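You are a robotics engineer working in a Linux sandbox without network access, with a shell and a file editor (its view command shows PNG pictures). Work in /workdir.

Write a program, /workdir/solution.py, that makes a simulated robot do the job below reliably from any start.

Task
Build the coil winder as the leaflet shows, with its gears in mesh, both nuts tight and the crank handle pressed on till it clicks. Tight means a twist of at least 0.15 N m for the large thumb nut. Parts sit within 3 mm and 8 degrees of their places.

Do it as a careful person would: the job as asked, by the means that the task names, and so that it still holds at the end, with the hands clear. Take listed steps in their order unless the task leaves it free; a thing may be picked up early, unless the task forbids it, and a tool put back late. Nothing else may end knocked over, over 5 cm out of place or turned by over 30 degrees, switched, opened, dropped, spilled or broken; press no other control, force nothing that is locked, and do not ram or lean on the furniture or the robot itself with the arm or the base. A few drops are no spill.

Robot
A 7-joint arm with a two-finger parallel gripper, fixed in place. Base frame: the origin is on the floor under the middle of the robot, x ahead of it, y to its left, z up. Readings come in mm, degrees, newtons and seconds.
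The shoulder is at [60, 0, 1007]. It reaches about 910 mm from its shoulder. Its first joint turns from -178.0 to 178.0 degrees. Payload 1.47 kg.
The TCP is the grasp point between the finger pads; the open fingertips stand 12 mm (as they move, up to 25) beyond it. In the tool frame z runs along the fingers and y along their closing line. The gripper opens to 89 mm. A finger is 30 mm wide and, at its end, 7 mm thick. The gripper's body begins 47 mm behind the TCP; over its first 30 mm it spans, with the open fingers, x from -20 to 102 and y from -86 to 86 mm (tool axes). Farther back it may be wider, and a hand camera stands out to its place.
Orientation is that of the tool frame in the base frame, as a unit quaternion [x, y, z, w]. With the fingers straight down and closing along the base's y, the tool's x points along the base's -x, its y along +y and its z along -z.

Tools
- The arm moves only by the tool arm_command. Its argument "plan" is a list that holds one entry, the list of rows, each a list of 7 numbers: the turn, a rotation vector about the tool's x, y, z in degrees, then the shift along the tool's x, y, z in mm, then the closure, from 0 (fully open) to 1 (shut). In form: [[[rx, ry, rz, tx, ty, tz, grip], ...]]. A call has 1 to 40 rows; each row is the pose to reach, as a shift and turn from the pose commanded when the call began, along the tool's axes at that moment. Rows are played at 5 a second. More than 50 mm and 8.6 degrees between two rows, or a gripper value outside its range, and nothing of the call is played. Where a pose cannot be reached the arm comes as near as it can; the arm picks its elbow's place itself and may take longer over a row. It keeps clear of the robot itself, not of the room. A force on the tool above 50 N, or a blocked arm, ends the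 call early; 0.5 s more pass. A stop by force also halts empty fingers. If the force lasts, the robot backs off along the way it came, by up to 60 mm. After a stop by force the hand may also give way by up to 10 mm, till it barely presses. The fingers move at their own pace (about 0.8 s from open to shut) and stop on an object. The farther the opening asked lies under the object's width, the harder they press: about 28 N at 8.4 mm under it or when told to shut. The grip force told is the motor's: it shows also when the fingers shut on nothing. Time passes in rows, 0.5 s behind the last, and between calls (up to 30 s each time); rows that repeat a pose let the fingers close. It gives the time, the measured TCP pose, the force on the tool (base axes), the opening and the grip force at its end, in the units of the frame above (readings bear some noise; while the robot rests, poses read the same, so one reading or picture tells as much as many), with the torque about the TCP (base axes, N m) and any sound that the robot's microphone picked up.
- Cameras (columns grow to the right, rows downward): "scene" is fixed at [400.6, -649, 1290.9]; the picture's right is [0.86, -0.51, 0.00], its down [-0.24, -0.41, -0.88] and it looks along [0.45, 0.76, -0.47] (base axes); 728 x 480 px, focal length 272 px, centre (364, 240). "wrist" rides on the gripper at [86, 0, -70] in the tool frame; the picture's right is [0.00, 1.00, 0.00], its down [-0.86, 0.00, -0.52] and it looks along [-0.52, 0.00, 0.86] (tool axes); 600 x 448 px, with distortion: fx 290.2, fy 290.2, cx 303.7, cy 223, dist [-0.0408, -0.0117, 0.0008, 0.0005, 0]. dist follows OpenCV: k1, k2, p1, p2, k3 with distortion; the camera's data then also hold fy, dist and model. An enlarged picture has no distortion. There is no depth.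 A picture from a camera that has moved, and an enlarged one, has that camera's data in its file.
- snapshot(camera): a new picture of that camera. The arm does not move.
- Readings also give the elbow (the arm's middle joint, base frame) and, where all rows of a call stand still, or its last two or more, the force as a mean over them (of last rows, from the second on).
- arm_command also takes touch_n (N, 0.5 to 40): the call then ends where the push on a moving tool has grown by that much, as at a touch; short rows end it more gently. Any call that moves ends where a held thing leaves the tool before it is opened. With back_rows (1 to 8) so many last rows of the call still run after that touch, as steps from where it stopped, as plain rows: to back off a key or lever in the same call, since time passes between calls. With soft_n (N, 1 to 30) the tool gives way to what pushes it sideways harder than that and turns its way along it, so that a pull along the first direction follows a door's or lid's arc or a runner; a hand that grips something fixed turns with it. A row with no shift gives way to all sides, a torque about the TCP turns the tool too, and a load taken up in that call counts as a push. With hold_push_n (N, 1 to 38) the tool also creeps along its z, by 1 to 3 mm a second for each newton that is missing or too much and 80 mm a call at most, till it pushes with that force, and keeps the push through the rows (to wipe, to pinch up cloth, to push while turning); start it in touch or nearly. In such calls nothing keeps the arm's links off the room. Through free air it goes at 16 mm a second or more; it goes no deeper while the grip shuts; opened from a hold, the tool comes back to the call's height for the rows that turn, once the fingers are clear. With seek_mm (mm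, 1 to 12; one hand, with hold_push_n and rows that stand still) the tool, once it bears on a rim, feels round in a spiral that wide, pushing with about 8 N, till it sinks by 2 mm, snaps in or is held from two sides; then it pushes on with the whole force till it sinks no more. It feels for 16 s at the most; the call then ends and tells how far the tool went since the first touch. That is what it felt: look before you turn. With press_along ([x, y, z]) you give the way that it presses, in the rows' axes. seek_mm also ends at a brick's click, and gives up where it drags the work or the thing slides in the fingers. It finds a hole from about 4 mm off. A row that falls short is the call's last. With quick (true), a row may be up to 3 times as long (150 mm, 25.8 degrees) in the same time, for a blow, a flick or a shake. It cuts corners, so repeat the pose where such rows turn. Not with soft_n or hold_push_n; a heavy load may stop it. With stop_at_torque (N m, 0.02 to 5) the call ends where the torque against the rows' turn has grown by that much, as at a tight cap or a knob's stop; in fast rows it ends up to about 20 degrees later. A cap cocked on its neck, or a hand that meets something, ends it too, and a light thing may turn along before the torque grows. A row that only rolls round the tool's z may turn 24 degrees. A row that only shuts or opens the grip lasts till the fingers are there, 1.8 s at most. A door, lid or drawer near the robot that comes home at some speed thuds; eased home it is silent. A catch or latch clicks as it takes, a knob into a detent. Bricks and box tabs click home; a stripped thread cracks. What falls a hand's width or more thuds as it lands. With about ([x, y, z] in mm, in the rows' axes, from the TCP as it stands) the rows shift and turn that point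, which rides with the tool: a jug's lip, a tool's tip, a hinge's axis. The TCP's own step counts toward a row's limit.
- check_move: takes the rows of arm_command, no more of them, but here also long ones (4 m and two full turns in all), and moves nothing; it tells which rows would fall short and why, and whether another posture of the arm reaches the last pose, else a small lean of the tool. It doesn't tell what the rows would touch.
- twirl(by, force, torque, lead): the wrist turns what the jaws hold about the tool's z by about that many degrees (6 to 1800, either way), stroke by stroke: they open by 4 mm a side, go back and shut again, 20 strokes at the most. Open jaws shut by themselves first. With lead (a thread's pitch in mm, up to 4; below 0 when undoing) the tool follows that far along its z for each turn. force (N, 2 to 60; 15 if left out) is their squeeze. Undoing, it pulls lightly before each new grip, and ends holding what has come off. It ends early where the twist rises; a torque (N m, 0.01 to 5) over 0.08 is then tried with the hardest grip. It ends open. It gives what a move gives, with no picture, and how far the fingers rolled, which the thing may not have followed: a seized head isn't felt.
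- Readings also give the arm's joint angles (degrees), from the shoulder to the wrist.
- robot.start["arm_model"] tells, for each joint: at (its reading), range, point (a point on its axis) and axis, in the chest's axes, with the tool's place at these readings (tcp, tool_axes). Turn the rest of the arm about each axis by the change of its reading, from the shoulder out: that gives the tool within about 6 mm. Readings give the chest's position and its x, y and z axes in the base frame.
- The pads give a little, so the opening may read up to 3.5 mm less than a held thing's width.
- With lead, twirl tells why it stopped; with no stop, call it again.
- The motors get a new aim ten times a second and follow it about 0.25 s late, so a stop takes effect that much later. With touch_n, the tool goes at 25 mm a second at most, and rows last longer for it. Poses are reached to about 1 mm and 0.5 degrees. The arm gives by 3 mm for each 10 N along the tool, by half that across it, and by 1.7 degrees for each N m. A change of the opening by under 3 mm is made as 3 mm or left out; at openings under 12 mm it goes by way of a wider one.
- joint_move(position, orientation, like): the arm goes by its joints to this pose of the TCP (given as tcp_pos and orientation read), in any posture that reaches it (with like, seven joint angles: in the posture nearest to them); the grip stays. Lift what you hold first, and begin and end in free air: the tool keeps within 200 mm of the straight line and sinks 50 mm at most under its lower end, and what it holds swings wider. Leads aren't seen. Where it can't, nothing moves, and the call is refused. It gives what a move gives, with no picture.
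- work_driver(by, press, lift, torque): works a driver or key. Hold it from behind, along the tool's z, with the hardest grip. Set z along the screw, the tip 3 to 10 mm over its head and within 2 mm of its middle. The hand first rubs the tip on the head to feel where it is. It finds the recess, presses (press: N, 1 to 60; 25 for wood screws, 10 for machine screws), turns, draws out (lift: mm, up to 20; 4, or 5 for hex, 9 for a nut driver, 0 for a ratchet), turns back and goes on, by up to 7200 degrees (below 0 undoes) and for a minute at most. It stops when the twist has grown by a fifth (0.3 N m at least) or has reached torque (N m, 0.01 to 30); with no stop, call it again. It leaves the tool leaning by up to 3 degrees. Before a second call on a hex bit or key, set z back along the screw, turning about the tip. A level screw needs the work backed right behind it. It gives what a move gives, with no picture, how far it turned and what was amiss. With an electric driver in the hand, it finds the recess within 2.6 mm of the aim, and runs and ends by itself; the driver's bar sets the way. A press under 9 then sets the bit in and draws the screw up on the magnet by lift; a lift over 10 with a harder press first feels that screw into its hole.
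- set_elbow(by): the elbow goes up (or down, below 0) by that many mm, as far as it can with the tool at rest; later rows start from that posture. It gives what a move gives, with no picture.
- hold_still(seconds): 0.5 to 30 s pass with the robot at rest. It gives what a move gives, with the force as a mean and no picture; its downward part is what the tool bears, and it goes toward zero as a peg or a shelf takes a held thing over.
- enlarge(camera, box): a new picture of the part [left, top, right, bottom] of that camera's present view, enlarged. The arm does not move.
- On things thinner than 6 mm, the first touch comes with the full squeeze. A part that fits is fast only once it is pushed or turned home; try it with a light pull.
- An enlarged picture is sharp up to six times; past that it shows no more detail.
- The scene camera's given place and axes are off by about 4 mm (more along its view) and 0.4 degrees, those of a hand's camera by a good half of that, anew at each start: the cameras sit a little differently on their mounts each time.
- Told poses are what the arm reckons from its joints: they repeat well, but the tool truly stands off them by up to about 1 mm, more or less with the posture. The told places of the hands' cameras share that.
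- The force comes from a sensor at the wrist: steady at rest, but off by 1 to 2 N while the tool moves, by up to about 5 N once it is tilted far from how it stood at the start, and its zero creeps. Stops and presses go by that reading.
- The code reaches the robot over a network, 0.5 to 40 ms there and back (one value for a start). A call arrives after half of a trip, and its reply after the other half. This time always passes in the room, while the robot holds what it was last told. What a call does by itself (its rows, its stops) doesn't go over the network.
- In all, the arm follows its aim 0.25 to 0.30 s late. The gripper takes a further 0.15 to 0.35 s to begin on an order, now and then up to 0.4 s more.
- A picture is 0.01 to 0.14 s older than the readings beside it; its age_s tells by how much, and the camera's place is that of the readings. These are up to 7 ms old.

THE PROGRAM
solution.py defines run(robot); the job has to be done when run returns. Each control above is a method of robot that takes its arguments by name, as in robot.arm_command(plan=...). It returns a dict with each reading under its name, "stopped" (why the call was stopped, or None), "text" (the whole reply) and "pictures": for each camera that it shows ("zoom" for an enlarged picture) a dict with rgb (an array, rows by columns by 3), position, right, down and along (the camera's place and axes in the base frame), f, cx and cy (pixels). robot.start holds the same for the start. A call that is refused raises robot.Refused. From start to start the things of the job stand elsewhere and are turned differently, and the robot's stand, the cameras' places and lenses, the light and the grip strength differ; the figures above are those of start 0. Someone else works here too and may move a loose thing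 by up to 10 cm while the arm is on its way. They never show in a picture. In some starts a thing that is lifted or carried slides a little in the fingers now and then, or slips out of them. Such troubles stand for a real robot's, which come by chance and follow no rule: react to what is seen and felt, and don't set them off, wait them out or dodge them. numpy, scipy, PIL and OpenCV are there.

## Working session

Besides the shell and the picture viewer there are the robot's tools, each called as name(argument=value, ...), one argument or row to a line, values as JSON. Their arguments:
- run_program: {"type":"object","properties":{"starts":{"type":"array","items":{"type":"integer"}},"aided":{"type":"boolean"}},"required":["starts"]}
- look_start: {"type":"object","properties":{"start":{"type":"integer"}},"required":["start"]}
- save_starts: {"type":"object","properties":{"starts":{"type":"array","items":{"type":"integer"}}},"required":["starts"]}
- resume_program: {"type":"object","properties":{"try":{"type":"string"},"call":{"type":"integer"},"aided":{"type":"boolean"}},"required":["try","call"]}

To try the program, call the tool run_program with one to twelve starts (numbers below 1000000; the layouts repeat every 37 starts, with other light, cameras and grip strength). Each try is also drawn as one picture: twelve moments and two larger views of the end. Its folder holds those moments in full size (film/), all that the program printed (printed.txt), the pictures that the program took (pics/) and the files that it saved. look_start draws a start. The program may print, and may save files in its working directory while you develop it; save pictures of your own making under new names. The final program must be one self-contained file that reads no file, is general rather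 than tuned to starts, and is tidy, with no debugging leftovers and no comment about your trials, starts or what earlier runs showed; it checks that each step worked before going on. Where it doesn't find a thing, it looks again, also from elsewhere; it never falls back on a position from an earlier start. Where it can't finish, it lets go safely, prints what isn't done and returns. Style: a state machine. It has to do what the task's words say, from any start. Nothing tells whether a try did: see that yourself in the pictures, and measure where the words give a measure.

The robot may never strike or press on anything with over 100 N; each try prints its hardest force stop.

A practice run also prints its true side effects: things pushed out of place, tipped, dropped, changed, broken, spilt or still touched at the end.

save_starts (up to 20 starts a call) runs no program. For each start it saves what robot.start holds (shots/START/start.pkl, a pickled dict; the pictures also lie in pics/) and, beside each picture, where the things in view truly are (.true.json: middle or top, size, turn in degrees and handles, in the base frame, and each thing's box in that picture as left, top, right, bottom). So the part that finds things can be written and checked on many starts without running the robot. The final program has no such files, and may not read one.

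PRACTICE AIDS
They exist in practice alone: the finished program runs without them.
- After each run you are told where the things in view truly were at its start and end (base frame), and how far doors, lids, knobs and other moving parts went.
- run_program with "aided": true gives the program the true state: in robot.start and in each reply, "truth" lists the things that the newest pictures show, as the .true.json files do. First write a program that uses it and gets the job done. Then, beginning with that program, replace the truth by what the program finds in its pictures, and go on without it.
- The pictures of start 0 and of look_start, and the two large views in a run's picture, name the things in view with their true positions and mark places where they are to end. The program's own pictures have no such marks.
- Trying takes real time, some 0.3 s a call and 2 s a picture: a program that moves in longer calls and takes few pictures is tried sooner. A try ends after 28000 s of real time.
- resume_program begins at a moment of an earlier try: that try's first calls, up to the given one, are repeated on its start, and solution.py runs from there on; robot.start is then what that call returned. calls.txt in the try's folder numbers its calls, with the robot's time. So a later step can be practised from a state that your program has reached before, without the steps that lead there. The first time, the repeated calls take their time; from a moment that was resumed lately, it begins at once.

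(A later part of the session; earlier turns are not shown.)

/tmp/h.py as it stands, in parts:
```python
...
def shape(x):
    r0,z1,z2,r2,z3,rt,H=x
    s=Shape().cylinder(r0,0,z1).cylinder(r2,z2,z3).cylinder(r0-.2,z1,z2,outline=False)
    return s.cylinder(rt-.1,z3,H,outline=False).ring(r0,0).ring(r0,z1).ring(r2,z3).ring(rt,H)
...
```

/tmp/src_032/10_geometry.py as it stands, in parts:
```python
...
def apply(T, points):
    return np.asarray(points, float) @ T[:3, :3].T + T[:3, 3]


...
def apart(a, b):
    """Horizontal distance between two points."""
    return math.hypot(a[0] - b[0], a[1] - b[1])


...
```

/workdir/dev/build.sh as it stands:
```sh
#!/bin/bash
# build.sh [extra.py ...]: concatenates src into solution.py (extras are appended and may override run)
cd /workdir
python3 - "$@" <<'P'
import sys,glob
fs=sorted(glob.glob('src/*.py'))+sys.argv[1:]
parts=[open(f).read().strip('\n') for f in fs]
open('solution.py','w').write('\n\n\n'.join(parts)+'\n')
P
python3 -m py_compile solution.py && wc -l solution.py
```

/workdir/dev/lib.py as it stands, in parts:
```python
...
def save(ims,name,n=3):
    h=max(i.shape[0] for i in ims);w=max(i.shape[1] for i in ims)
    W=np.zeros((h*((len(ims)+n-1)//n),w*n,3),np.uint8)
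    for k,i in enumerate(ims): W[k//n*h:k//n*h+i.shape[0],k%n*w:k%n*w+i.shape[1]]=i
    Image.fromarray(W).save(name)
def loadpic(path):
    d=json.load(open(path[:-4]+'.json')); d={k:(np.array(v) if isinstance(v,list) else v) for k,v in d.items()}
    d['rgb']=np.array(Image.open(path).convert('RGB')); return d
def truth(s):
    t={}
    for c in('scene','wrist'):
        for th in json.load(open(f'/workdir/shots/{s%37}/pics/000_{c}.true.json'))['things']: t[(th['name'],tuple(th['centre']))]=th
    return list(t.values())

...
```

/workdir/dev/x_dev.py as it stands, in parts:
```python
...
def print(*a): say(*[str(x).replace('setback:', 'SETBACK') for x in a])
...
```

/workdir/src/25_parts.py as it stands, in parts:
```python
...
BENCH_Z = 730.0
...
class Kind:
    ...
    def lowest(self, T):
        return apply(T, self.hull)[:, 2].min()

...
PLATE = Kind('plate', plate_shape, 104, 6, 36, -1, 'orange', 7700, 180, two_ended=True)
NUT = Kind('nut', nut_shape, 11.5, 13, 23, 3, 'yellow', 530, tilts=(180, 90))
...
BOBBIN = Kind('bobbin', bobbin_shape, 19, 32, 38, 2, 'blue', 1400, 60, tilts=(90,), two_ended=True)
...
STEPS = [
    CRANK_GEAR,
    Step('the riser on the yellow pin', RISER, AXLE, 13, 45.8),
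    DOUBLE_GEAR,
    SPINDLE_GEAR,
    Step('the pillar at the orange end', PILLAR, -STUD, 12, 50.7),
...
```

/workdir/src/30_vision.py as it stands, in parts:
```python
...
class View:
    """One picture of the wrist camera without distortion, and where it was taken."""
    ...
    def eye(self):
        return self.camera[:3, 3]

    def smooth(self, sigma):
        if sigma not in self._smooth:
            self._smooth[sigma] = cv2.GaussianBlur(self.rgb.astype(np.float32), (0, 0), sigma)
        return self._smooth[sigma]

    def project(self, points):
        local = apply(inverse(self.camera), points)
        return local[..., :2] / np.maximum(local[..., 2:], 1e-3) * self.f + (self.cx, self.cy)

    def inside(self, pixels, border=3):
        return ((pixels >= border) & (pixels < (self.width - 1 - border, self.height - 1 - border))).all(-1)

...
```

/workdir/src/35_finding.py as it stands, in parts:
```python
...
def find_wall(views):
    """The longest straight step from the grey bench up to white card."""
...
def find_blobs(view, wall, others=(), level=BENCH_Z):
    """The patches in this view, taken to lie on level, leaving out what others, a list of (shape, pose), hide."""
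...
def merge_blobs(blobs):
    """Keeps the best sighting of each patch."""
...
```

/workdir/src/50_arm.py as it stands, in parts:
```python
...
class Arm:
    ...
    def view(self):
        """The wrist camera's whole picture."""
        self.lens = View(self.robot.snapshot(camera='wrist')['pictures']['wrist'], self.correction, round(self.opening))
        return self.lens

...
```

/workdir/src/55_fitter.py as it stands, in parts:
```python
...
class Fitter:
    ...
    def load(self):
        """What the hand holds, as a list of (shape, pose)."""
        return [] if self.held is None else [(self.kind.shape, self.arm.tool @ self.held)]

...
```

```bash
cd /workdir && cat > dev/t6.py <<'E'
exec(open('/workdir/dev/lib.py').read())
import os
ims=[]
for run,name,kind in (('040_start28','large thumb nut',NUT),('029_start51','large thumb nut',NUT),('030_start54','large thumb nut',NUT),('029_start40','blue bobbin',BOBBIN)):
    s=int(run.split('start')[1]); t=truth(s)
    fs=[f for f in sorted(glob.glob(f'/workdir/runs/{run}/pics/*_wrist.png')) if int(os.path.basename(f)[:3])>0][:7]
    views=[View(loadpic(f),np.eye(4),89) for f in fs]; wall=find_wall(views)
    per=[find_blobs(v,wall) for v in views]; blobs=merge_blobs(sum(per,[]))
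    best=None
    for x in t:
        if name in x['name']:
            c=np.array(x['centre'],float); a=max([b.area/kind.area for b in blobs if b.colour==kind.colour and apart(b.centre,c)<22],default=0)
            if best is None or a<best[0]: best=(a,c)
    c=best[1]; row=[]
    for v,bl in zip(views,per):
        u=v.project(c)
        near=[(b.colour,round(b.area),round(b.doubt,2)) for b in bl if apart(b.centre,c)<22]
        if v.inside(u,22) and near:
            print(run,c,near); x,y=u.round().astype(int); row.append(cv2.resize(v.rgb[y-22:y+22,x-22:x+22],None,fx=5,fy=5,interpolation=cv2.INTER_CUBIC))
    ims+= (row+[np.zeros((220,220,3),np.uint8)]*4)[:4]
save(ims,'/workdir/dev/m.png',8)
E
python3 dev/t6.py
```

```text
040_start28 [611. 201. 737.] [('yellow', 524, np.float64(0.71))]
040_start28 [611. 201. 737.] [('yellow', 505, np.float64(0.4))]
040_start28 [611. 201. 737.] [('yellow', 669, np.float64(1.08))]
040_start28 [611. 201. 737.] [('yellow', 105, np.float64(0.32))]
040_start28 [611. 201. 737.] [('yellow', 275, np.float64(2.86))]
029_start51 [481. 281. 737.] [('yellow', 586, np.float64(0.94))]
029_start51 [481. 281. 737.] [('yellow', 127, np.float64(0.08))]
029_start51 [481. 281. 737.] [('yellow', 618, np.float64(1.01))]
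029_start51 [481. 281. 737.] [('yellow', 535, np.float64(0.56))]
030_start54 [575. -21. 737.] [('yellow', 242, np.float64(0.17))]
030_start54 [575. -21. 737.] [('yellow', 591, np.float64(0.82))]
030_start54 [575. -21. 737.] [('yellow', 490, np.float64(0.51))]
029_start40 [493. 217. 746.] [('blue', 2116, np.float64(0.8))]
029_start40 [493. 217. 746.] [('blue', 446, np.float64(0.21))]
029_start40 [493. 217. 746.] [('blue', 2350, np.float64(1.15))]
029_start40 [493. 217. 746.] [('blue', 1851, np.float64(0.57))]
```

View /workdir/dev/m.png

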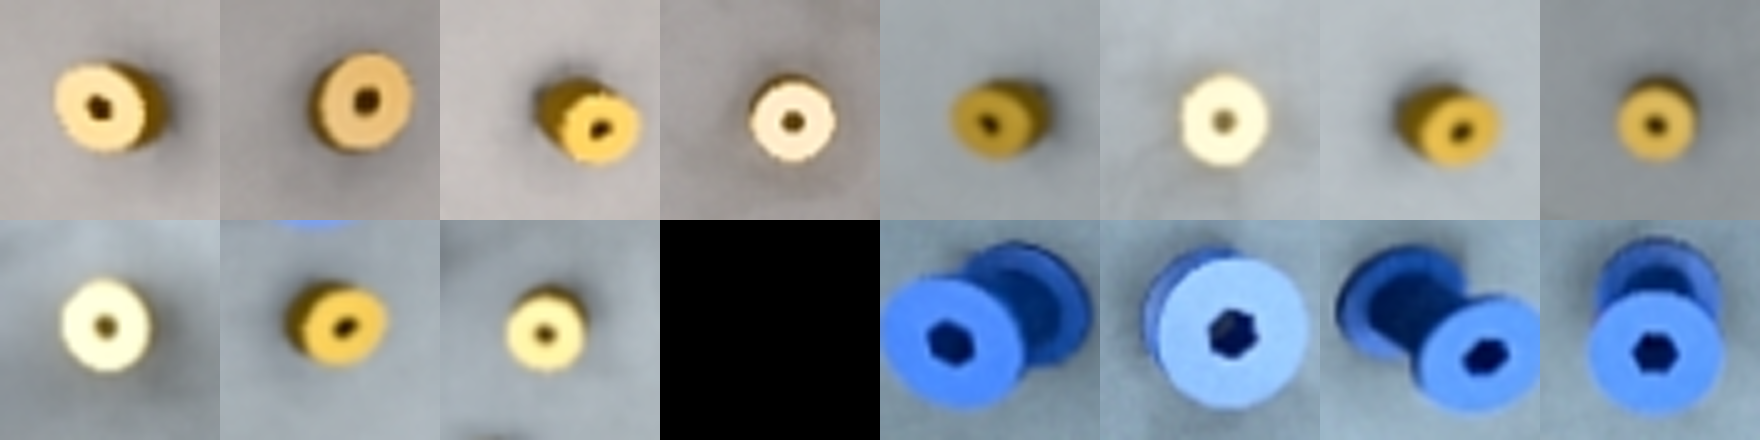

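```bash
cd /workdir && cat > dev/t7.py <<'E'
exec(open('/workdir/dev/lib.py').read())
import os,collections
from multiprocessing import Pool
def share(view,kind,T):
    outline = cv2.convexHull(view.project(apply(T, kind.hull)).astype(np.int32))
    inside = cv2.fillConvexPoly(np.zeros(view.rgb.shape[:2], np.uint8), outline, 1) > 0
    if not inside.any(): return None
    colours = view.smooth(1.3)[inside] / np.median(view.smooth(1.3)[~inside], axis=0)
    value = colours.max(1)
    return round(float(np.mean(np.ptp(colours, axis=1) > np.maximum(0.16, 0.22 * value))),2), round(float(np.percentile(value,85)),2), round(float(np.median(value)),2)
def one(run):
    F=pickle.load(open(f'{run}/fits.pkl','rb')); out={}
    js=sorted(glob.glob(f'{run}/pics/*.json')); D=[json.load(open(j)) for j in js]
    for n,r in F.items():
        if r['step'] is None or r['who'] not in('fit_turned','<listcomp>','fit_fallen') or r['q']<0.6: continue
        kind=STEPS[r['step']].kind
        if kind is PLATE or kind.lowest(r['T'])>BENCH_Z+3 or len(r['views'])!=1: continue
        v=r['views'][0]
        for k,d in enumerate(D):
            if 'f' in d and 'zoom' in js[k] and 'wrist' in js[k-1] and np.abs(np.array(d['position'])-v['told'][:3,3]).max()<.06 and abs(d['f']-v['f'])<.2:
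                if k in out and out[k][0]>r['q']: break
                w=View(loadpic(js[k-1][:-5]+'.png'),np.eye(4),v['opening'])
                out[k]=(r['q'],kind.name,share(w,kind,r['T']),os.path.basename(run)+'/'+os.path.basename(js[k-1])[:3]); break
    return list(out.values())
runs=sorted(sum([glob.glob('/workdir/runs/'+g) for g in sys.argv[1:]],[]))
D=collections.defaultdict(list)
with Pool(2) as p:
    for r in p.map(one,runs):
        for q,n,s,w in r:
            if s: D[n].append((s,w))
for n,L in D.items():
    L.sort()
    if n=='pillar': print(n,len(L),'most coloured',L[-3:],'dimmest',sorted(L,key=lambda x:x[0][1])[:3])
    elif n=='handle': print(n,len(L),'most coloured',L[-3:],'brightest',sorted(L,key=lambda x:x[0][2])[-3:])
    else: print(n,len(L),[(s[0],w) for s,w in L[:4]])
E
python3 dev/t7.py '028_*' '029_*' '030_*' '031_*' '032_*'
```

```text
orange gear 60 [(0.88, '028_start47/033'), (0.89, '029_start38/032'), (0.89, '030_start79/033'), (0.9, '030_start56/033')]
riser 67 [(0.71, '028_start47/060'), (0.76, '029_start38/058'), (0.77, '030_start75/062'), (0.78, '030_start56/060')]
teal gear 64 [(0.87, '031_start89/088'), (0.88, '028_start47/092'), (0.89, '028_start52/095'), (0.89, '029_start38/088')]
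yellow gear 62 [(0.79, '028_start47/135'), (0.8, '028_start47/159'), (0.82, '030_start56/135'), (0.82, '029_start38/114')]
pillar 124 most coloured [((0.0, 2.41, 1.42), '031_start83/180'), ((0.14, 1.01, 0.88), '029_start40/182'), ((0.28, 1.02, 0.86), '028_start13/203')] dimmest [((0.0, 1.01, 0.88), '029_start40/189'), ((0.14, 1.01, 0.88), '029_start40/182'), ((0.28, 1.02, 0.86), '028_start13/203')]
nut 122 [(0.76, '028_start47/278'), (0.77, '028_start47/366'), (0.79, '029_start38/440'), (0.8, '030_start56/346')]
wheel 58 [(0.9, '028_start47/453'), (0.92, '030_start79/529'), (0.92, '030_start56/543'), (0.92, '029_start38/529')]
bobbin 56 [(0.88, '028_start47/478'), (0.9, '030_start56/568'), (0.91, '028_start9/735'), (0.92, '032_start113/527')]
handle 145 most coloured [((0.0, 0.82, 0.56), '029_start40/763'), ((0.0, 0.85, 0.44), '028_start3/721'), ((0.16, 0.66, 0.41), '032_start118/503')] brightest [((0.16, 0.66, 0.41), '032_start118/503'), ((0.0, 0.85, 0.44), '028_start3/721'), ((0.0, 0.82, 0.56), '029_start40/763')]
```

```bash
cd /workdir && dev/build.sh && diff keep/solution_039.py solution.py; awk 'length>120' solution.py | wc -l; python3 -m pyflakes solution.py 2>&1 | head; grep -nE 'open\(|pickle|truth|/workdir' solution.py | grep -v 'open_to' | head; md5sum solution.py; cp solution.py keep/solution_041.py; rm -rf keep/src_041; cp -r src keep/src_041; cat src/10_geometry.py; sed -n 75,160p src/30_vision.py
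```

```text
2152 solution.py
677c677
<     """Masks by colour name, with the bench taken as neutral grey."""
---
>     """Masks by colour name, with the bench between the coloured things taken as neutral grey."""
679c679,681
<     image = image / np.median(image[bench], axis=0)
---
>     colours = image[bench]
>     tint = np.ptp(colours, axis=1) / (colours.max(1) + 5)
>     image = image / np.median(colours[tint <= max(0.27, np.percentile(tint, 25))], axis=0)
681,684c683,685
<     masks = {}
<     for name, (low, high) in HUES.items():
<         least = 0.36 if name == 'blue' else 0.22
<         masks[name] = ((hue - low) % 360 < high - low) & (saturation > least) & (saturation * value > 0.13)
---
>     coloured = (saturation > 0.22) & (saturation * value > 0.13)
>     masks = {name: coloured & ((hue - low) % 360 < high - low) for name, (low, high) in HUES.items()}
>     masks['blue'] &= saturation * np.maximum(value, 1) > 0.36  # leaves out the dull blue of the base
1070c1071
<     def cost(self, tools, opening, own=None):
---
>     def cost(self, tools, opening, own=None, slack=0.0):
1073c1074
<         own is a point on the part that is being taken, which is no obstacle.
---
>         own is a point on the part that is being taken, which is no obstacle. slack (mm, degrees) eases every limit.
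1078,1080c1079,1081
<         cost = shortfall(LONGEST - stretch(tools), 25, 0) + shortfall(LONGEST + 4 - stretch(raised), 10, 0)
<         cost += shortfall(145 - np.abs(twist), 130, 0) + np.minimum((lean * np.sin(np.radians(twist)) / 25) ** 2, 2.5)
<         cost += 6 * shortfall(wrist_bend(tools), 26, 6)
---
>         cost = shortfall(LONGEST - stretch(tools), 25, -slack) + shortfall(LONGEST + 4 - stretch(raised), 10, -slack)
>         cost += shortfall(145 - np.abs(twist), 130, -slack) + 6 * shortfall(wrist_bend(tools), 26, 6 - slack)
>         cost += np.minimum((lean * np.sin(np.radians(twist)) / 25) ** 2, 2.5)
1085c1086
<         points = carried(tools[possible], local)
---
>         points, pad = carried(tools[possible], local), pad - slack
1599,1604c1600,1606
<         """The one of these poses at which the held part is best put down."""
<         costs = costs + self.room.cost(poses @ inverse(self.held), self.grasp.opening)
<         if not np.isfinite(costs.min()):
<             self.attempts = math.inf
<             raise Setback(f'there is no way to put down the {self.kind.name} as it is held')
<         return poses[costs.argmin()]
---
>         """The one of these poses at which the held part is best put down, with some slack if none will do without."""
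>         for slack in (0.0, 1.5):
>             totals = costs + self.room.cost(poses @ inverse(self.held), self.grasp.opening, slack=slack)
>             if np.isfinite(totals.min()):
>                 return poses[totals.argmin()]
>         self.attempts = math.inf
>         raise Setback(f'there is no way to put down the {self.kind.name} as it is held')
0
python3.13: No module named pyflakes
11b047049c731aa8a64e7973ef027e38  solution.py
# ---------------------------------------------------------------- poses (4 x 4, mm)

UP = np.array([0.0, 0.0, 1.0])


def pose(rotation=None, position=(0.0, 0.0, 0.0)):
    T = np.eye(4)
    if rotation is not None:
        T[:3, :3] = rotation
    T[:3, 3] = position
    return T


def turn(axis, degrees):
    """Rotation matrix about 'x', 'y' or 'z'."""
    c, s = math.cos(math.radians(degrees)), math.sin(math.radians(degrees))
    return np.array({'x': [[1, 0, 0], [0, c, -s], [0, s, c]],
                     'y': [[c, 0, s], [0, 1, 0], [-s, 0, c]],
                     'z': [[c, -s, 0], [s, c, 0], [0, 0, 1]]}[axis], float)


def upright(position, yaw=0.0):
    return pose(turn('z', yaw), position)


def inverse(T):
    return pose(T[:3, :3].T, -T[:3, :3].T @ T[:3, 3])


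def apply(T, points):
    return np.asarray(points, float) @ T[:3, :3].T + T[:3, 3]


def shifted(T, offset):
    """T moved by an offset in the base frame."""
    return pose(T[:3, :3], T[:3, 3] + offset)


def rotation_of(vector):
    return cv2.Rodrigues(np.asarray(vector, float))[0]


def swung(T, axis, degrees, centre):
    """T turned about the axis through centre."""
    R = rotation_of(math.radians(degrees) * axis)
    return pose(R @ T[:3, :3], centre + R @ (T[:3, 3] - centre))


def spun(T, degrees, centre):
    return swung(T, UP, degrees, centre)


def vector_of(rotation):
    return Rotation.from_matrix(rotation).as_rotvec()


def nudged(T, step):
    """T shifted by step[:3] and turned about its origin by step[3:] (radians, base axes)."""
    return pose(rotation_of(step[3:]) @ T[:3, :3], T[:3, 3] + step[:3])


def difference(A, B):
    """The step that nudges B onto A."""
    return np.r_[A[:3, 3] - B[:3, 3], vector_of(A[:3, :3] @ B[:3, :3].T)]


def heading(vector):
    return math.degrees(math.atan2(vector[1], vector[0]))


def direction(degrees):
    return turn('z', degrees)[:, 0]


def yaw_of(T):
    return heading(T[:3, 0])


def tilt_of(T):
    return math.degrees(math.acos(np.clip(T[2, 2], -1.0, 1.0)))


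def wrap(degrees, period=360.0):
    return (degrees + period / 2) % period - period / 2


def apart(a, b):
    """Horizontal distance between two points."""
    return math.hypot(a[0] - b[0], a[1] - b[1])


def toppled(yaw, tilt):
    """The rotation of a thing whose top has fallen by tilt towards yaw."""
    return turn('z', yaw) @ turn('y', tilt)


def hand_rotation(yaw, lean=0.0):
    """Fingers down with the camera towards `yaw`; `lean` swings the fingertips to the camera's side."""
    return turn('z', yaw) @ turn('x', 180) @ turn('y', lean)
        return points[seen], tangents[seen]

    def normals(self, world, tangents):
        """Pixels of edge points, and the directions across the edges there."""
        pixels = self.project(world)
        along = self.project(world + 0.05 * tangents) - pixels
        along /= np.linalg.norm(along, axis=-1, keepdims=True) + 1e-12
        return pixels, np.stack([-along[..., 1], along[..., 0]], -1)


def contrast(before, after):
    """Size of a colour step, counted for more in the dark."""
    level = (before + after).mean(-1) / 2
    return np.linalg.norm(after - before, axis=-1) / np.sqrt((level + 25) / 150)


def find_edges(view, pixels, normals, reach):
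    """For each point the offset along its normal to the most likely edge, and that edge's contrast."""
    step = max(0.5, reach / 14)
    offsets = np.arange(-round(reach / step) - 2, round(reach / step) + 3) * step
    line = pixels[:, None] + offsets[None, :, None] * normals[:, None]
    sideways = np.c_[normals[:, 1], -normals[:, 0]][:, None] * 1.2
    sigma = 0.7 if step < 0.9 else 1.3
    colours = sum(view.sample(line + k * sideways, sigma) for k in (-1, 0, 1)) / 3
    slope = np.linalg.norm(colours[:, 2:] - colours[:, :-2], axis=-1)
    strength = contrast(colours[:, :-2], colours[:, 2:]) / (2 * min(step, 1.0))
    peak = (slope[:, 1:-1] >= slope[:, :-2]) & (slope[:, 1:-1] > slope[:, 2:])
    merit = peak * np.minimum(strength[:, 1:-1], 22.0) * np.exp(-(offsets[2:-2] / reach) ** 2)
    rows, best = np.arange(len(pixels)), merit.argmax(1)
    a, b, c = (slope[rows, best + k] for k in range(3))
    fine = np.clip((a - c) / (2 * np.minimum(a - 2 * b + c, -1e-6)), -0.5, 0.5)
    return offsets[best + 2] + fine * step, strength[rows, best + 1] * peak[rows, best]


def edge_weight(strength):
    return np.clip((strength - 3.0) / 12.0, 0.0, 1.0)


class Fit:
    """A shape's pose as measured; quality is the share of its visible edges found in place."""

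    def __init__(self, T, quality=0.0, matches=()):
        self.T, self.quality, self.matches = T, quality, matches


def refine(views, shape, T, sigma, others=(), reaches=(2.5, 1.5, 0.9, 0.5, 0.3, 0.3)):
    """Pulls the shape's edges onto those of the views.

    sigma is how far the pose may be from T (mm along x, y, z, then degrees about them);
    reaches is how far edges are sought in each round (mm).
    """
    prior, stiffness = T, 1 / np.r_[sigma[:3], np.radians(sigma[3:])] ** 2
    for reach in reaches:
        matches = []
        for view in views:
            points, tangents = view.edges(shape, T, others)
            if len(points) >= 8:
                pixels, normals = view.normals(apply(T, points), tangents @ T[:3, :3].T)
                span = max(2.0, reach * view.pixels_per_mm(T[:3, 3]))
                offset, strength = find_edges(view, pixels, normals, span)
                matches.append((view, points, pixels + offset[:, None] * normals, normals, strength, span))
        if not matches:
            return Fit(prior)
        for _ in range(4):
            normal_matrix, pull = np.diag(stiffness), stiffness * difference(prior, T)
            for view, points, found, normals, strength, span in matches:
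                world = apply(T, points)
                local = apply(inverse(view.camera), world)
                error = ((found - view.project(world)) * normals).sum(1)
                slope = np.c_[normals, -(normals * local[:, :2]).sum(1) / local[:, 2]]
                slope = (slope * view.f / local[:, 2:]) @ view.camera[:3, :3].T
                jacobian = np.c_[slope, np.cross(world - T[:3, 3], slope)]
                scale = 0.3 * span
                weight = edge_weight(strength) / (1 + (error / scale) ** 2) ** 2 / (scale ** 2 + 1.0)
                normal_matrix += jacobian.T @ (jacobian * weight[:, None])
                pull += jacobian.T @ (weight * error)
            T = nudged(T, np.linalg.solve(normal_matrix, pull))
    hits, shares = [], []
    for view, points, found, normals, strength, span in matches:
        pixels = view.project(apply(T, points))
        hits.append((np.abs(((found - pixels) * normals).sum(1)) < 0.5 * span) & (strength > 5.0))
        crowding = np.maximum(1 - cdist(pixels, pixels) / (1.5 * view.pixels_per_mm(T[:3, 3])), 0).sum(1)
        shares.append(1 / crowding)
    return Fit(T, float(np.average(np.concatenate(hits), weights=np.concatenate(shares))), matches)
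```

run_program(
  starts=[62,63,64,65,66,67,68,69,70,71,72,73],
)

```text
start 62: the program ran to its end; ended at 1019 s after 683 calls; force stops 0; side effects: none; picture: runs/042_start62/film.png
truly, at the start (base frame, mm): winder base middle [563.0, 408.0, 755.0], turned 139.0 degrees; orange crank gear middle [239.0, 513.0, 752.0], turned 116.0 degrees; teal double gear middle [402.0, 391.0, 741.0], turned -58.0 degrees; purple riser middle [308.0, 564.0, 736.0], turned -77.0 degrees; yellow spindle gear middle [312.0, 400.0, 746.0], turned -122.0 degrees; walnut top plate middle [795.0, 175.0, 745.0], turned -61.0 degrees; white pillar middle [531.0, 320.0, 743.0], turned 118.0 degrees; white pillar middle [427.0, 260.0, 743.0], turned 114.0 degrees; red hand wheel middle [550.0, 228.0, 743.0], turned 44.0 degrees; blue bobbin middle [712.0, 100.0, 746.0], turned -157.0 degrees; large thumb nut middle [623.0, 216.0, 737.0], turned -17.0 degrees; large thumb nut middle [637.0, 83.0, 737.0], turned 44.0 degrees; black crank handle middle [507.0, 161.0, 739.0], turned 61.0 degrees
truly, at the end (base frame, mm): winder base middle [563.0, 409.0, 755.0], turned 139.0 degrees; orange crank gear middle [592.0, 383.0, 766.0], turned 20.0 degrees; teal double gear middle [563.0, 408.0, 754.0], turned -142.0 degrees; yellow spindle gear middle [535.0, 434.0, 772.0], turned 143.0 degrees; walnut top plate middle [563.0, 409.0, 771.0], turned -41.0 degrees; white pillar middle [498.0, 467.0, 755.0], turned -167.0 degrees; red hand wheel middle [592.0, 383.0, 789.0], turned -39.0 degrees; blue bobbin middle [535.0, 434.0, 792.0], turned 144.0 degrees; large thumb nut middle [629.0, 350.0, 780.0], turned -57.0 degrees; large thumb nut middle [497.0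, 467.0, 780.0], turned -155.0 degrees; black crank handle middle [607.0, 371.0, 802.0], turned 76.0 degrees; winder leaflet middle [579.0, 648.0, 863.0], turned -46.0 degrees; plate rest middle [796.0, 175.0, 736.0], turned -61.0 degrees; turntable leaflet middle [888.0, 344.0, 863.0], turned 135.0 degrees
the nut at the orange end is tight at 0.31 N m
the nut at the yellow end is tight at 0.29 N m
the handle has clicked home
the coil winder is built

start 63: the program ran to its end; ended at 1003 s after 549 calls; force stops 0; side effects: none; picture: runs/042_start63/film.png
truly, at the start (base frame, mm): winder base middle [500.0, 242.0, 755.0], turned -92.0 degrees; orange crank gear middle [456.0, 595.0, 752.0], turned 69.0 degrees; teal double gear middle [593.0, 418.0, 741.0], turned 104.0 degrees; yellow spindle gear middle [386.0, 542.0, 746.0], turned 10.0 degrees; walnut top plate middle [618.0, -14.0, 745.0], turned -91.0 degrees; white pillar middle [516.0, 622.0, 743.0], turned 91.0 degrees; white pillar middle [386.0, 296.0, 743.0], turned 179.0 degrees; red hand wheel middle [395.0, 165.0, 743.0], turned -110.0 degrees; blue bobbin middle [380.0, 79.0, 746.0], turned -53.0 degrees; large thumb nut middle [377.0, 14.0, 737.0], turned 120.0 degrees; large thumb nut middle [459.0, 42.0, 737.0], turned -72.0 degrees; black crank handle middle [420.0, -49.0, 739.0], turned 115.0 degrees; red fuse middle [539.0, -270.0, 747.0], turned -90.0 degrees; nylon standoff middle [420.0, -305.0, 736.0], turned -90.0 degrees; blue fuse middle [539.0, -310.0, 747.0], turned -90.0 degrees; stepper driver middle [591.0, -284.0, 749.0], turned -90.0 degrees
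truly, at the end (base frame, mm): winder base middle [500.0, 242.0, 755.0], turned -93.0 degrees; orange crank gear middle [501.0, 280.0, 766.0], turned 26.0 degrees; teal double gear middle [499.0, 242.0, 754.0], turned 37.0 degrees; yellow spindle gear middle [498.0, 204.0, 772.0], turned 19.0 degrees; walnut top plate middle [500.0, 242.0, 771.0], turned 88.0 degrees; white pillar middle [496.0, 154.0, 755.0], turned 118.0 degrees; red hand wheel middle [501.0, 280.0, 789.0], turned 86.0 degrees; blue bobbin middle [498.0, 204.0, 792.0], turned 19.0 degrees; large thumb nut middle [496.0, 154.0, 780.0], turned -90.0 degrees; large thumb nut middle [503.0, 330.0, 780.0], turned 3.0 degrees; black crank handle middle [503.0, 300.0, 802.0], turned 33.0 degrees; plate rest middle [618.0, -14.0, 736.0], turned -91.0 degrees; winder leaflet middle [769.0, 440.0, 863.0], turned -90.0 degrees; turntable leaflet middle [771.0, 15.0, 863.0], turned 90.0 degrees
setback: the yellow gear is no longer there
the nut at the orange end is tight at 0.28 N m
the nut at the yellow end is tight at 0.24 N m
the handle has clicked home
the coil winder is built

start 64: the program ran to its end; ended at 1000 s after 640 calls; force stops 0; side effects: none; picture: runs/042_start64/film.png
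truly, at the start (base frame, mm): winder base middle [596.0, 326.0, 755.0], turned 92.0 degrees; orange crank gear middle [485.0, 226.0, 752.0], turned -126.0 degrees; teal double gear middle [584.0, 659.0, 741.0], turned -124.0 degrees; purple riser middle [408.0, 481.0, 736.0], turned -58.0 degrees; yellow spindle gear middle [448.0, 398.0, 746.0], turned -66.0 degrees; walnut top plate middle [596.0, 71.0, 745.0], turned -86.0 degrees; white pillar middle [497.0, 535.0, 743.0], turned -15.0 degrees; white pillar middle [390.0, 529.0, 743.0], turned 178.0 degrees; red hand wheel middle [498.0, 117.0, 743.0], turned 78.0 degrees; blue bobbin middle [394.0, -7.0, 746.0], turned -54.0 degrees; large thumb nut middle [401.0, 126.0, 737.0], turned 96.0 degrees; large thumb nut middle [403.0, 73.0, 737.0], turned -176.0 degrees; black crank handle middle [421.0, 315.0, 739.0], turned 86.0 degrees
truly, at the end (base frame, mm): winder base middle [596.0, 326.0, 755.0], turned 92.0 degrees; orange crank gear middle [597.0, 288.0, 766.0], turned -86.0 degrees; teal double gear middle [596.0, 326.0, 754.0], turned -90.0 degrees; yellow spindle gear middle [594.0, 364.0, 772.0], turned -26.0 degrees; walnut top plate middle [596.0, 326.0, 771.0], turned -88.0 degrees; white pillar middle [599.0, 238.0, 755.0], turned 7.0 degrees; red hand wheel middle [597.0, 288.0, 789.0], turned -84.0 degrees; blue bobbin middle [595.0, 364.0, 792.0], turned 34.0 degrees; large thumb nut middle [593.0, 414.0, 780.0], turned -113.0 degrees; large thumb nut middle [599.0, 238.0, 780.0], turned -20.0 degrees; black crank handle middle [599.0, 268.0, 802.0], turned 116.0 degrees; plate rest middle [596.0, 71.0, 736.0], turned -86.0 degrees; turntable leaflet middle [771.0, 115.0, 863.0], turned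 90.0 degrees; winder leaflet middle [769.0, 540.0, 863.0], turned -90.0 degrees
the nut at the orange end is tight at 0.26 N m
the nut at the yellow end is tight at 0.24 N m
the handle has clicked home
the coil winder is built

start 65: the program ran to its end; ended at 952 s after 605 calls; force stops 0; side effects: none; picture: runs/042_start65/film.png
truly, at the start (base frame, mm): winder base middle [644.0, 345.0, 755.0], turned -46.0 degrees; orange crank gear middle [506.0, 631.0, 752.0], turned 114.0 degrees; teal double gear middle [617.0, 517.0, 741.0], turned -42.0 degrees; purple riser middle [526.0, 530.0, 736.0], turned -54.0 degrees; yellow spindle gear middle [453.0, 395.0, 746.0], turned 135.0 degrees; walnut top plate middle [698.0, 31.0, 745.0], turned -88.0 degrees; white pillar middle [545.0, 486.0, 743.0], turned 158.0 degrees; white pillar middle [489.0, 450.0, 743.0], turned -122.0 degrees; red hand wheel middle [611.0, 85.0, 743.0], turned -19.0 degrees; blue bobbin middle [502.0, 154.0, 746.0], turned 176.0 degrees; large thumb nut middle [611.0, 200.0, 737.0], turned -77.0 degrees; large thumb nut middle [510.0, 27.0, 737.0], turned -26.0 degrees; black crank handle middle [512.0, 80.0, 739.0], turned 120.0 degrees; nylon standoff middle [520.0, -205.0, 736.0], turned -90.0 degrees; nylon standoff middle [520.0, -250.0, 736.0], turned -90.0 degrees; red fuse middle [639.0, -170.0, 747.0], turned -90.0 degrees
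truly, at the end (base frame, mm): winder base middle [644.0, 345.0, 755.0], turned -46.0 degrees; orange crank gear middle [617.0, 372.0, 766.0], turned 71.0 degrees; teal double gear middle [644.0, 345.0, 754.0], turned -123.0 degrees; yellow spindle gear middle [671.0, 317.0, 772.0], turned 157.0 degrees; walnut top plate middle [644.0, 345.0, 771.0], turned 134.0 degrees; red hand wheel middle [618.0, 372.0, 789.0], turned 131.0 degrees; blue bobbin middle [672.0, 318.0, 792.0], turned 97.0 degrees; large thumb nut middle [583.0, 408.0, 780.0], turned 31.0 degrees; large thumb nut middle [706.0, 282.0, 780.0], turned 119.0 degrees; black crank handle middle [605.0, 387.0, 802.0], turned 49.0 degrees; plate rest middle [698.0, 31.0, 736.0], turned -88.0 degrees; winder leaflet middle [869.0, 540.0, 863.0], turned -90.0 degrees; turntable leaflet middle [871.0, 115.0, 863.0], turned 90.0 degrees
setback: the nut is no longer there
the nut at the orange end is tight at 0.28 N m
the nut at the yellow end is tight at 0.24 N m
the handle has clicked home
the coil winder is built

start 66: the program ran to its end; ended at 1172 s after 754 calls; force stops 0; side effects: none; picture: runs/042_start66/film.png
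truly, at the start (base frame, mm): winder base middle [603.0, 242.0, 755.0], turned -49.0 degrees; orange crank gear middle [318.0, 353.0, 752.0], turned 100.0 degrees; teal double gear middle [477.0, 187.0, 741.0], turned 157.0 degrees; purple riser middle [383.0, 486.0, 736.0], turned -104.0 degrees; yellow spindle gear middle [316.0, 453.0, 746.0], turned 153.0 degrees; walnut top plate middle [774.0, -14.0, 745.0], turned -39.0 degrees; white pillar middle [385.0, 267.0, 743.0], turned 64.0 degrees; white pillar middle [336.0, 160.0, 743.0], turned -1.0 degrees; red hand wheel middle [677.0, -48.0, 743.0], turned 45.0 degrees; blue bobbin middle [742.0, -123.0, 746.0], turned 113.0 degrees; large thumb nut middle [603.0, 19.0, 737.0], turned -31.0 degrees; large thumb nut middle [471.0, 60.0, 737.0], turned 95.0 degrees; black crank handle middle [532.0, 31.0, 739.0], turned -56.0 degrees; winder leaflet middle [586.0, 501.0, 863.0], turned -45.0 degrees
truly, at the end (base frame, mm): winder base middle [603.0, 242.0, 755.0], turned -49.0 degrees; orange crank gear middle [578.0, 270.0, 766.0], turned 10.0 degrees; teal double gear middle [603.0, 242.0, 754.0], turned 91.0 degrees; yellow spindle gear middle [629.0, 213.0, 772.0], turned 41.0 degrees; walnut top plate middle [604.0, 241.0, 771.0], turned -49.0 degrees; red hand wheel middle [578.0, 270.0, 789.0], turned 129.0 degrees; blue bobbin middle [629.0, 213.0, 792.0], turned 100.0 degrees; large thumb nut middle [661.0, 176.0, 780.0], turned -50.0 degrees; large thumb nut middle [545.0, 308.0, 780.0], turned 45.0 degrees; black crank handle middle [565.0, 286.0, 802.0], turned -45.0 degrees; winder leaflet middle [586.0, 501.0, 863.0], turned -45.0 degrees; turntable leaflet middle [888.0, 202.0, 863.0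], turned 135.0 degrees; plate rest middle [774.0, -14.0, 736.0], turned -39.0 degrees
the nut at the orange end is tight at 0.27 N m
the nut at the yellow end is tight at 0.24 N m
the handle has clicked home
the coil winder is built

start 67: the program ran to its end; ended at 193 s after 109 calls; force stops 0; side effects: none; picture: runs/042_start67/film.png
truly, at the start (base frame, mm): winder base middle [498.0, 201.0, 755.0], turned 56.0 degrees; orange crank gear middle [530.0, 404.0, 752.0], turned -60.0 degrees; teal double gear middle [645.0, 516.0, 741.0], turned -69.0 degrees; yellow spindle gear middle [498.0, 572.0, 746.0], turned 79.0 degrees; walnut top plate middle [634.0, -2.0, 745.0], turned -88.0 degrees; white pillar middle [687.0, 159.0, 743.0], turned 16.0 degrees; white pillar middle [691.0, 287.0, 743.0], turned -1.0 degrees; red hand wheel middle [523.0, -1.0, 743.0], turned 37.0 degrees; blue bobbin middle [440.0, -9.0, 746.0], turned 78.0 degrees; large thumb nut middle [668.0, 207.0, 737.0], turned -35.0 degrees; large thumb nut middle [458.0, -90.0, 737.0], turned -178.0 degrees; black crank handle middle [553.0, -100.0, 739.0], turned -33.0 degrees; plate rest middle [634.0, -2.0, 736.0], turned -88.0 degrees
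truly, at the end (base frame, mm): winder base middle [498.0, 201.0, 755.0], turned 56.0 degrees; orange crank gear middle [183.0, 82.0, 68.0], turned -124.0 degrees; teal double gear middle [645.0, 516.0, 741.0], turned -69.0 degrees; purple riser middle [609.0, 390.0, 736.0], turned 50.0 degrees; yellow spindle gear middle [498.0, 572.0, 746.0], turned 79.0 degrees; walnut top plate middle [634.0, -2.0, 745.0], turned -88.0 degrees; white pillar middle [687.0, 159.0, 743.0], turned 16.0 degrees; white pillar middle [691.0, 287.0, 743.0], turned -1.0 degrees; red hand wheel middle [523.0, -1.0, 743.0], turned 37.0 degrees; blue bobbin middle [440.0, -9.0, 746.0], turned 78.0 degrees; large thumb nut middle [668.0, 207.0, 737.0], turned -35.0 degrees; large thumb nut middle [458.0, -90.0, 737.0], turned -178.0 degrees; black crank handle middle [553.0, -100.0, 739.0], turned -33.0 degrees; plate rest middle [634.0, -2.0, 736.0], turned -88.0 degrees
setback: the arm stopped on its way: stopped in row 6: the held thing left the tool; the commanded pose is now the measured one
setback: the orange gear is not seen at its place
not done: the orange gear on its pin; the riser on the yellow pin; the teal gear on the middle pin; the yellow gear on the riser; the pillar at the orange end; the pillar at the yellow end; the top plate; the nut at the orange end; the nut at the yellow end; the wheel on the orange gear; the bobbin on the yellow gear; the handle on the wheel

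start 68: the program ran to its end; ended at 1020 s after 639 calls; force stops 0; side effects: none; picture: runs/042_start68/film.png
truly, at the start (base frame, mm): winder base middle [566.0, 263.0, 755.0], turned -75.0 degrees; orange crank gear middle [513.0, 512.0, 752.0], turned 163.0 degrees; teal double gear middle [547.0, 604.0, 741.0], turned -40.0 degrees; purple riser middle [431.0, 483.0, 736.0], turned 60.0 degrees; yellow spindle gear middle [524.0, 433.0, 746.0], turned 163.0 degrees; walnut top plate middle [602.0, -31.0, 745.0], turned -94.0 degrees; white pillar middle [460.0, 147.0, 743.0], turned -91.0 degrees; white pillar middle [416.0, 322.0, 743.0], turned -22.0 degrees; red hand wheel middle [344.0, 283.0, 743.0], turned -118.0 degrees; blue bobbin middle [471.0, -132.0, 746.0], turned 124.0 degrees; large thumb nut middle [433.0, 188.0, 737.0], turned -40.0 degrees; large thumb nut middle [505.0, 110.0, 737.0], turned 171.0 degrees; black crank handle middle [397.0, 27.0, 739.0], turned 7.0 degrees
truly, at the end (base frame, mm): winder base middle [566.0, 264.0, 755.0], turned -75.0 degrees; orange crank gear middle [556.0, 301.0, 766.0], turned 164.0 degrees; teal double gear middle [566.0, 264.0, 754.0], turned -25.0 degrees; yellow spindle gear middle [576.0, 226.0, 772.0], turned 176.0 degrees; walnut top plate middle [565.0, 264.0, 771.0], turned -75.0 degrees; red hand wheel middle [556.0, 300.0, 789.0], turned 103.0 degrees; blue bobbin middle [576.0, 226.0, 792.0], turned -124.0 degrees; large thumb nut middle [588.0, 179.0, 780.0], turned 71.0 degrees; large thumb nut middle [543.0, 349.0, 780.0], turned 157.0 degrees; black crank handle middle [551.0, 320.0, 802.0], turned 124.0 degrees; winder leaflet middle [758.0,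 446.0, 863.0], turned -89.0 degrees; plate rest middle [602.0, -31.0, 736.0], turned -94.0 degrees; turntable leaflet middle [771.0, 15.0, 863.0], turned 90.0 degrees
setback: the arm stopped on its way: stopped in row 16: the held thing left the tool; the commanded pose is now the measured one
setback: the nut is not seen at its place
setback: the arm stopped on its way: stopped in row 7: the held thing left the tool; the commanded pose is now the measured one
the nut at the orange end is tight at 0.24 N m
the nut at the yellow end is tight at 0.26 N m
the handle has clicked home
the coil winder is built

start 69: the program ran to its end; ended at 1024 s after 652 calls; force stops 0; side effects: none; picture: runs/042_start69/film.png
truly, at the start (base frame, mm): winder base middle [576.0, 363.0, 755.0], turned -86.0 degrees; orange crank gear middle [540.0, 554.0, 752.0], turned 58.0 degrees; teal double gear middle [452.0, 689.0, 741.0], turned -39.0 degrees; purple riser middle [397.0, 485.0, 736.0], turned 140.0 degrees; yellow spindle gear middle [491.0, 454.0, 746.0], turned -174.0 degrees; walnut top plate middle [624.0, 110.0, 745.0], turned -89.0 degrees; white pillar middle [443.0, 190.0, 743.0], turned 92.0 degrees; white pillar middle [634.0, 579.0, 743.0], turned -25.0 degrees; red hand wheel middle [539.0, 183.0, 743.0], turned -19.0 degrees; blue bobbin middle [421.0, 349.0, 746.0], turned -26.0 degrees; large thumb nut middle [360.0, 23.0, 737.0], turned -141.0 degrees; large thumb nut middle [572.0, -45.0, 737.0], turned 90.0 degrees; black crank handle middle [531.0, 29.0, 739.0], turned 19.0 degrees; plate rest middle [624.0, 110.0, 736.0], turned -89.0 degrees
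truly, at the end (base frame, mm): winder base middle [575.0, 363.0, 755.0], turned -86.0 degrees; orange crank gear middle [573.0, 401.0, 766.0], turned 91.0 degrees; teal double gear middle [575.0, 363.0, 754.0], turned -24.0 degrees; yellow spindle gear middle [578.0, 325.0, 772.0], turned -99.0 degrees; walnut top plate middle [575.0, 363.0, 771.0], turned -86.0 degrees; red hand wheel middle [573.0, 401.0, 789.0], turned 90.0 degrees; blue bobbin middle [578.0, 325.0, 792.0], turned 21.0 degrees; large thumb nut middle [569.0, 451.0, 780.0], turned 22.0 degrees; large thumb nut middle [581.0, 275.0, 780.0], turned 40.0 degrees; black crank handle middle [572.0, 421.0, 802.0], turned 151.0 degrees; plate rest middle [624.0, 110.0, 736.0], turned -90.0 degrees; winder leaflet middle [769.0, 540.0, 863.0], turned -90.0 degrees; turntable leaflet middle [771.0, 115.0, 863.0], turned 90.0 degrees
the nut at the orange end is tight at 0.26 N m
the nut at the yellow end is tight at 0.24 N m
the handle has clicked home
the coil winder is built

start 70: the program ran to its end; ended at 881 s after 580 calls; force stops 0; side effects: none; picture: runs/042_start70/film.png
truly, at the start (base frame, mm): winder base middle [611.0, 408.0, 755.0], turned -92.0 degrees; orange crank gear middle [438.0, 322.0, 752.0], turned -15.0 degrees; teal double gear middle [638.0, 602.0, 741.0], turned -5.0 degrees; purple riser middle [503.0, 366.0, 736.0], turned 47.0 degrees; yellow spindle gear middle [497.0, 474.0, 746.0], turned -175.0 degrees; walnut top plate middle [661.0, 176.0, 745.0], turned -84.0 degrees; white pillar middle [519.0, 405.0, 743.0], turned -17.0 degrees; white pillar middle [528.0, 529.0, 743.0], turned -91.0 degrees; red hand wheel middle [442.0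, 64.0, 743.0], turned 14.0 degrees; blue bobbin middle [541.0, 100.0, 746.0], turned 169.0 degrees; large thumb nut middle [460.0, 226.0, 737.0], turned 70.0 degrees; large thumb nut middle [470.0, 169.0, 737.0], turned 115.0 degrees; black crank handle middle [558.0, 261.0, 739.0], turned -150.0 degrees; nylon standoff middle [470.0, -155.0, 736.0], turned -90.0 degrees; red fuse middle [589.0, -120.0, 747.0], turned -90.0 degrees; blue fuse middle [589.0, -160.0, 747.0], turned -90.0 degrees
truly, at the end (base frame, mm): winder base middle [611.0, 409.0, 755.0], turned -92.0 degrees; orange crank gear middle [612.0, 447.0, 766.0], turned -34.0 degrees; teal double gear middle [611.0, 408.0, 754.0], turned 47.0 degrees; yellow spindle gear middle [609.0, 370.0, 772.0], turned -153.0 degrees; walnut top plate middle [611.0, 409.0, 771.0], turned -93.0 degrees; white pillar middle [615.0, 497.0, 755.0], turned 12.0 degrees; red hand wheel middle [612.0, 446.0, 789.0], turned 86.0 degrees; blue bobbin middle [609.0, 370.0, 792.0], turned -93.0 degrees; large thumb nut middle [614.0, 496.0, 780.0], turned -165.0 degrees; large thumb nut middle [607.0, 321.0, 780.0], turned -94.0 degrees; black crank handle middle [614.0, 466.0, 802.0], turned 140.0 degrees; plate rest middle [661.0, 176.0, 736.0], turned -84.0 degrees; winder leaflet middle [820.0, 595.0, 863.0], turned -91.0 degrees; turntable leaflet middle [821.0, 165.0, 863.0], turned 90.0 degrees
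the nut at the orange end is tight at 0.25 N m
the nut at the yellow end is tight at 0.27 N m
the handle has clicked home
the coil winder is built

start 71: the program ran to its end; ended at 1415 s after 987 calls; force stops 0; side effects: none; picture: runs/042_start71/film.png
truly, at the start (base frame, mm): winder base middle [480.0, 248.0, 755.0], turned -175.0 degrees; orange crank gear middle [481.0, 133.0, 752.0], turned -121.0 degrees; teal double gear middle [365.0, 585.0, 741.0], turned -122.0 degrees; purple riser middle [314.0, 428.0, 736.0], turned -83.0 degrees; yellow spindle gear middle [487.0, 462.0, 746.0], turned -95.0 degrees; walnut top plate middle [560.0, -12.0, 745.0], turned -94.0 degrees; white pillar middle [552.0, 378.0, 743.0], turned -88.0 degrees; white pillar middle [506.0, 620.0, 743.0], turned -88.0 degrees; red hand wheel middle [462.0, -127.0, 743.0], turned -13.0 degrees; blue bobbin middle [421.0, -43.0, 746.0], turned -34.0 degrees; large thumb nut middle [323.0, 276.0, 737.0], turned -158.0 degrees; large thumb nut middle [353.0, 61.0, 737.0], turned -148.0 degrees; black crank handle middle [348.0, 132.0, 739.0], turned -178.0 degrees
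truly, at the end (base frame, mm): winder base middle [479.0, 246.0, 755.0], turned -175.0 degrees; orange crank gear middle [517.0, 249.0, 766.0], turned -55.0 degrees; teal double gear middle [479.0, 246.0, 754.0], turned -165.0 degrees; yellow spindle gear middle [441.0, 243.0, 772.0], turned -138.0 degrees; walnut top plate middle [479.0, 246.0, 771.0], turned -176.0 degrees; white pillar middle [567.0, 253.0, 755.0], turned -13.0 degrees; white pillar middle [391.0, 239.0, 755.0], turned -163.0 degrees; red hand wheel middle [517.0, 249.0, 789.0], turned 5.0 degrees; blue bobbin middle [441.0, 243.0, 792.0], turned 42.0 degrees; large thumb nut middle [567.0, 253.0, 780.0], turned 75.0 degrees; large thumb nut middle [391.0, 239.0, 780.0], turned 8.0 degrees; black crank handle middle [537.0, 251.0, 802.0], turned -33.0 degrees; plate rest middle [560.0, -12.0, 736.0], turned -94.0 degrees; turntable leaflet middle [721.0, 15.0, 863.0], turned 90.0 degrees; winder leaflet middle [719.0, 440.0, 863.0], turned -90.0 degrees
setback: row 1 steps farther than a row can; nothing moved
setback: the nut does not come tight
the nut at the orange end is tight at 0.25 N m
the nut at the yellow end is tight at 0.25 N m
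the handle has clicked home
the coil winder is built

start 72: the program ran to its end; ended at 834 s after 480 calls; force stops 0; side effects: none; picture: runs/042_start72/film.png
truly, at the start (base frame, mm): winder base middle [478.0, 133.0, 755.0], turned -86.0 degrees; orange crank gear middle [472.0, 301.0, 752.0], turned -98.0 degrees; teal double gear middle [617.0, 524.0, 741.0], turned -5.0 degrees; purple riser middle [533.0, 301.0, 736.0], turned 50.0 degrees; yellow spindle gear middle [405.0, 424.0, 746.0], turned -87.0 degrees; walnut top plate middle [585.0, -118.0, 745.0], turned -118.0 degrees; white pillar middle [577.0, 86.0, 743.0], turned 54.0 degrees; white pillar middle [412.0, 475.0, 743.0], turned 65.0 degrees; red hand wheel middle [616.0, 180.0, 743.0], turned -179.0 degrees; blue bobbin middle [388.0, -194.0, 746.0], turned -117.0 degrees; large thumb nut middle [476.0, -120.0, 737.0], turned -2.0 degrees; large thumb nut middle [388.0, 46.0, 737.0], turned 73.0 degrees; black crank handle middle [400.0, -83.0, 739.0], turned 79.0 degrees; nylon standoff middle [420.0, -355.0, 736.0], turned -90.0 degrees; red fuse middle [539.0, -320.0, 747.0], turned -90.0 degrees; nylon standoff middle [420.0, -400.0, 736.0], turned -90.0 degrees
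truly, at the end (base frame, mm): winder base middle [477.0, 133.0, 755.0], turned -85.0 degrees; orange crank gear middle [475.0, 171.0, 766.0], turned -87.0 degrees; teal double gear middle [478.0, 133.0, 754.0], turned 125.0 degrees; yellow spindle gear middle [481.0, 95.0, 772.0], turned -89.0 degrees; walnut top plate middle [478.0, 133.0, 771.0], turned 95.0 degrees; red hand wheel middle [475.0, 170.0, 789.0], turned 92.0 degrees; blue bobbin middle [480.0, 95.0, 792.0], turned -89.0 degrees; large thumb nut middle [484.0, 45.0, 780.0], turned 154.0 degrees; large thumb nut middle [471.0, 220.0, 780.0], turned -123.0 degrees; black crank handle middle [474.0, 190.0, 802.0], turned 13.0 degrees; plate rest middle [585.0, -118.0, 736.0], turned -118.0 degrees; turntable leaflet middle [771.0, -35.0, 863.0], turned 90.0 degrees
the nut at the orange end is tight at 0.33 N m
the nut at the yellow end is tight at 0.31 N m
the handle has clicked home
the coil winder is built

start 73: the program ran to its end; ended at 808 s after 480 calls; force stops 0; side effects: none; picture: runs/042_start73/film.png
truly, at the start (base frame, mm): winder base middle [468.0, 360.0, 755.0], turned 11.0 degrees; orange crank gear middle [589.0, 131.0, 752.0], turned 105.0 degrees; teal double gear middle [586.0, 503.0, 741.0], turned -62.0 degrees; purple riser middle [446.0, 540.0, 736.0], turned -52.0 degrees; yellow spindle gear middle [509.0, 555.0, 746.0], turned 41.0 degrees; walnut top plate middle [594.0, -38.0, 745.0], turned -81.0 degrees; white pillar middle [586.0, 578.0, 743.0], turned 78.0 degrees; white pillar middle [575.0, 238.0, 743.0], turned 169.0 degrees; red hand wheel middle [477.0, 231.0, 743.0], turned -134.0 degrees; blue bobbin middle [399.0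, -156.0, 746.0], turned -38.0 degrees; large thumb nut middle [467.0, 33.0, 737.0], turned 140.0 degrees; large thumb nut middle [376.0, 15.0, 737.0], turned -85.0 degrees; black crank handle middle [421.0, 0.0, 739.0], turned -89.0 degrees; plate rest middle [594.0, -38.0, 736.0], turned -81.0 degrees; turntable leaflet middle [771.0, 15.0, 863.0], turned 90.0 degrees; red fuse middle [539.0, -270.0, 747.0], turned -90.0 degrees
truly, at the end (base frame, mm): winder base middle [468.0, 360.0, 755.0], turned 11.0 degrees; orange crank gear middle [430.0, 352.0, 766.0], turned 70.0 degrees; teal double gear middle [468.0, 359.0, 754.0], turned -118.0 degrees; yellow spindle gear middle [505.0, 367.0, 772.0], turned 23.0 degrees; walnut top plate middle [468.0, 360.0, 771.0], turned 11.0 degrees; red hand wheel middle [430.0, 352.0, 789.0], turned -171.0 degrees; blue bobbin middle [506.0, 367.0, 792.0], turned 23.0 degrees; large thumb nut middle [381.0, 342.0, 780.0], turned -51.0 degrees; large thumb nut middle [554.0, 377.0, 780.0], turned 80.0 degrees; black crank handle middle [411.0, 349.0, 802.0], turned 84.0 degrees; winder leaflet middle [768.0, 447.0, 863.0], turned -90.0 degrees
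setback: the riser is no longer there
the nut at the orange end is tight at 0.24 N m
the nut at the yellow end is tight at 0.25 N m
the handle has clicked home
the coil winder is built
```

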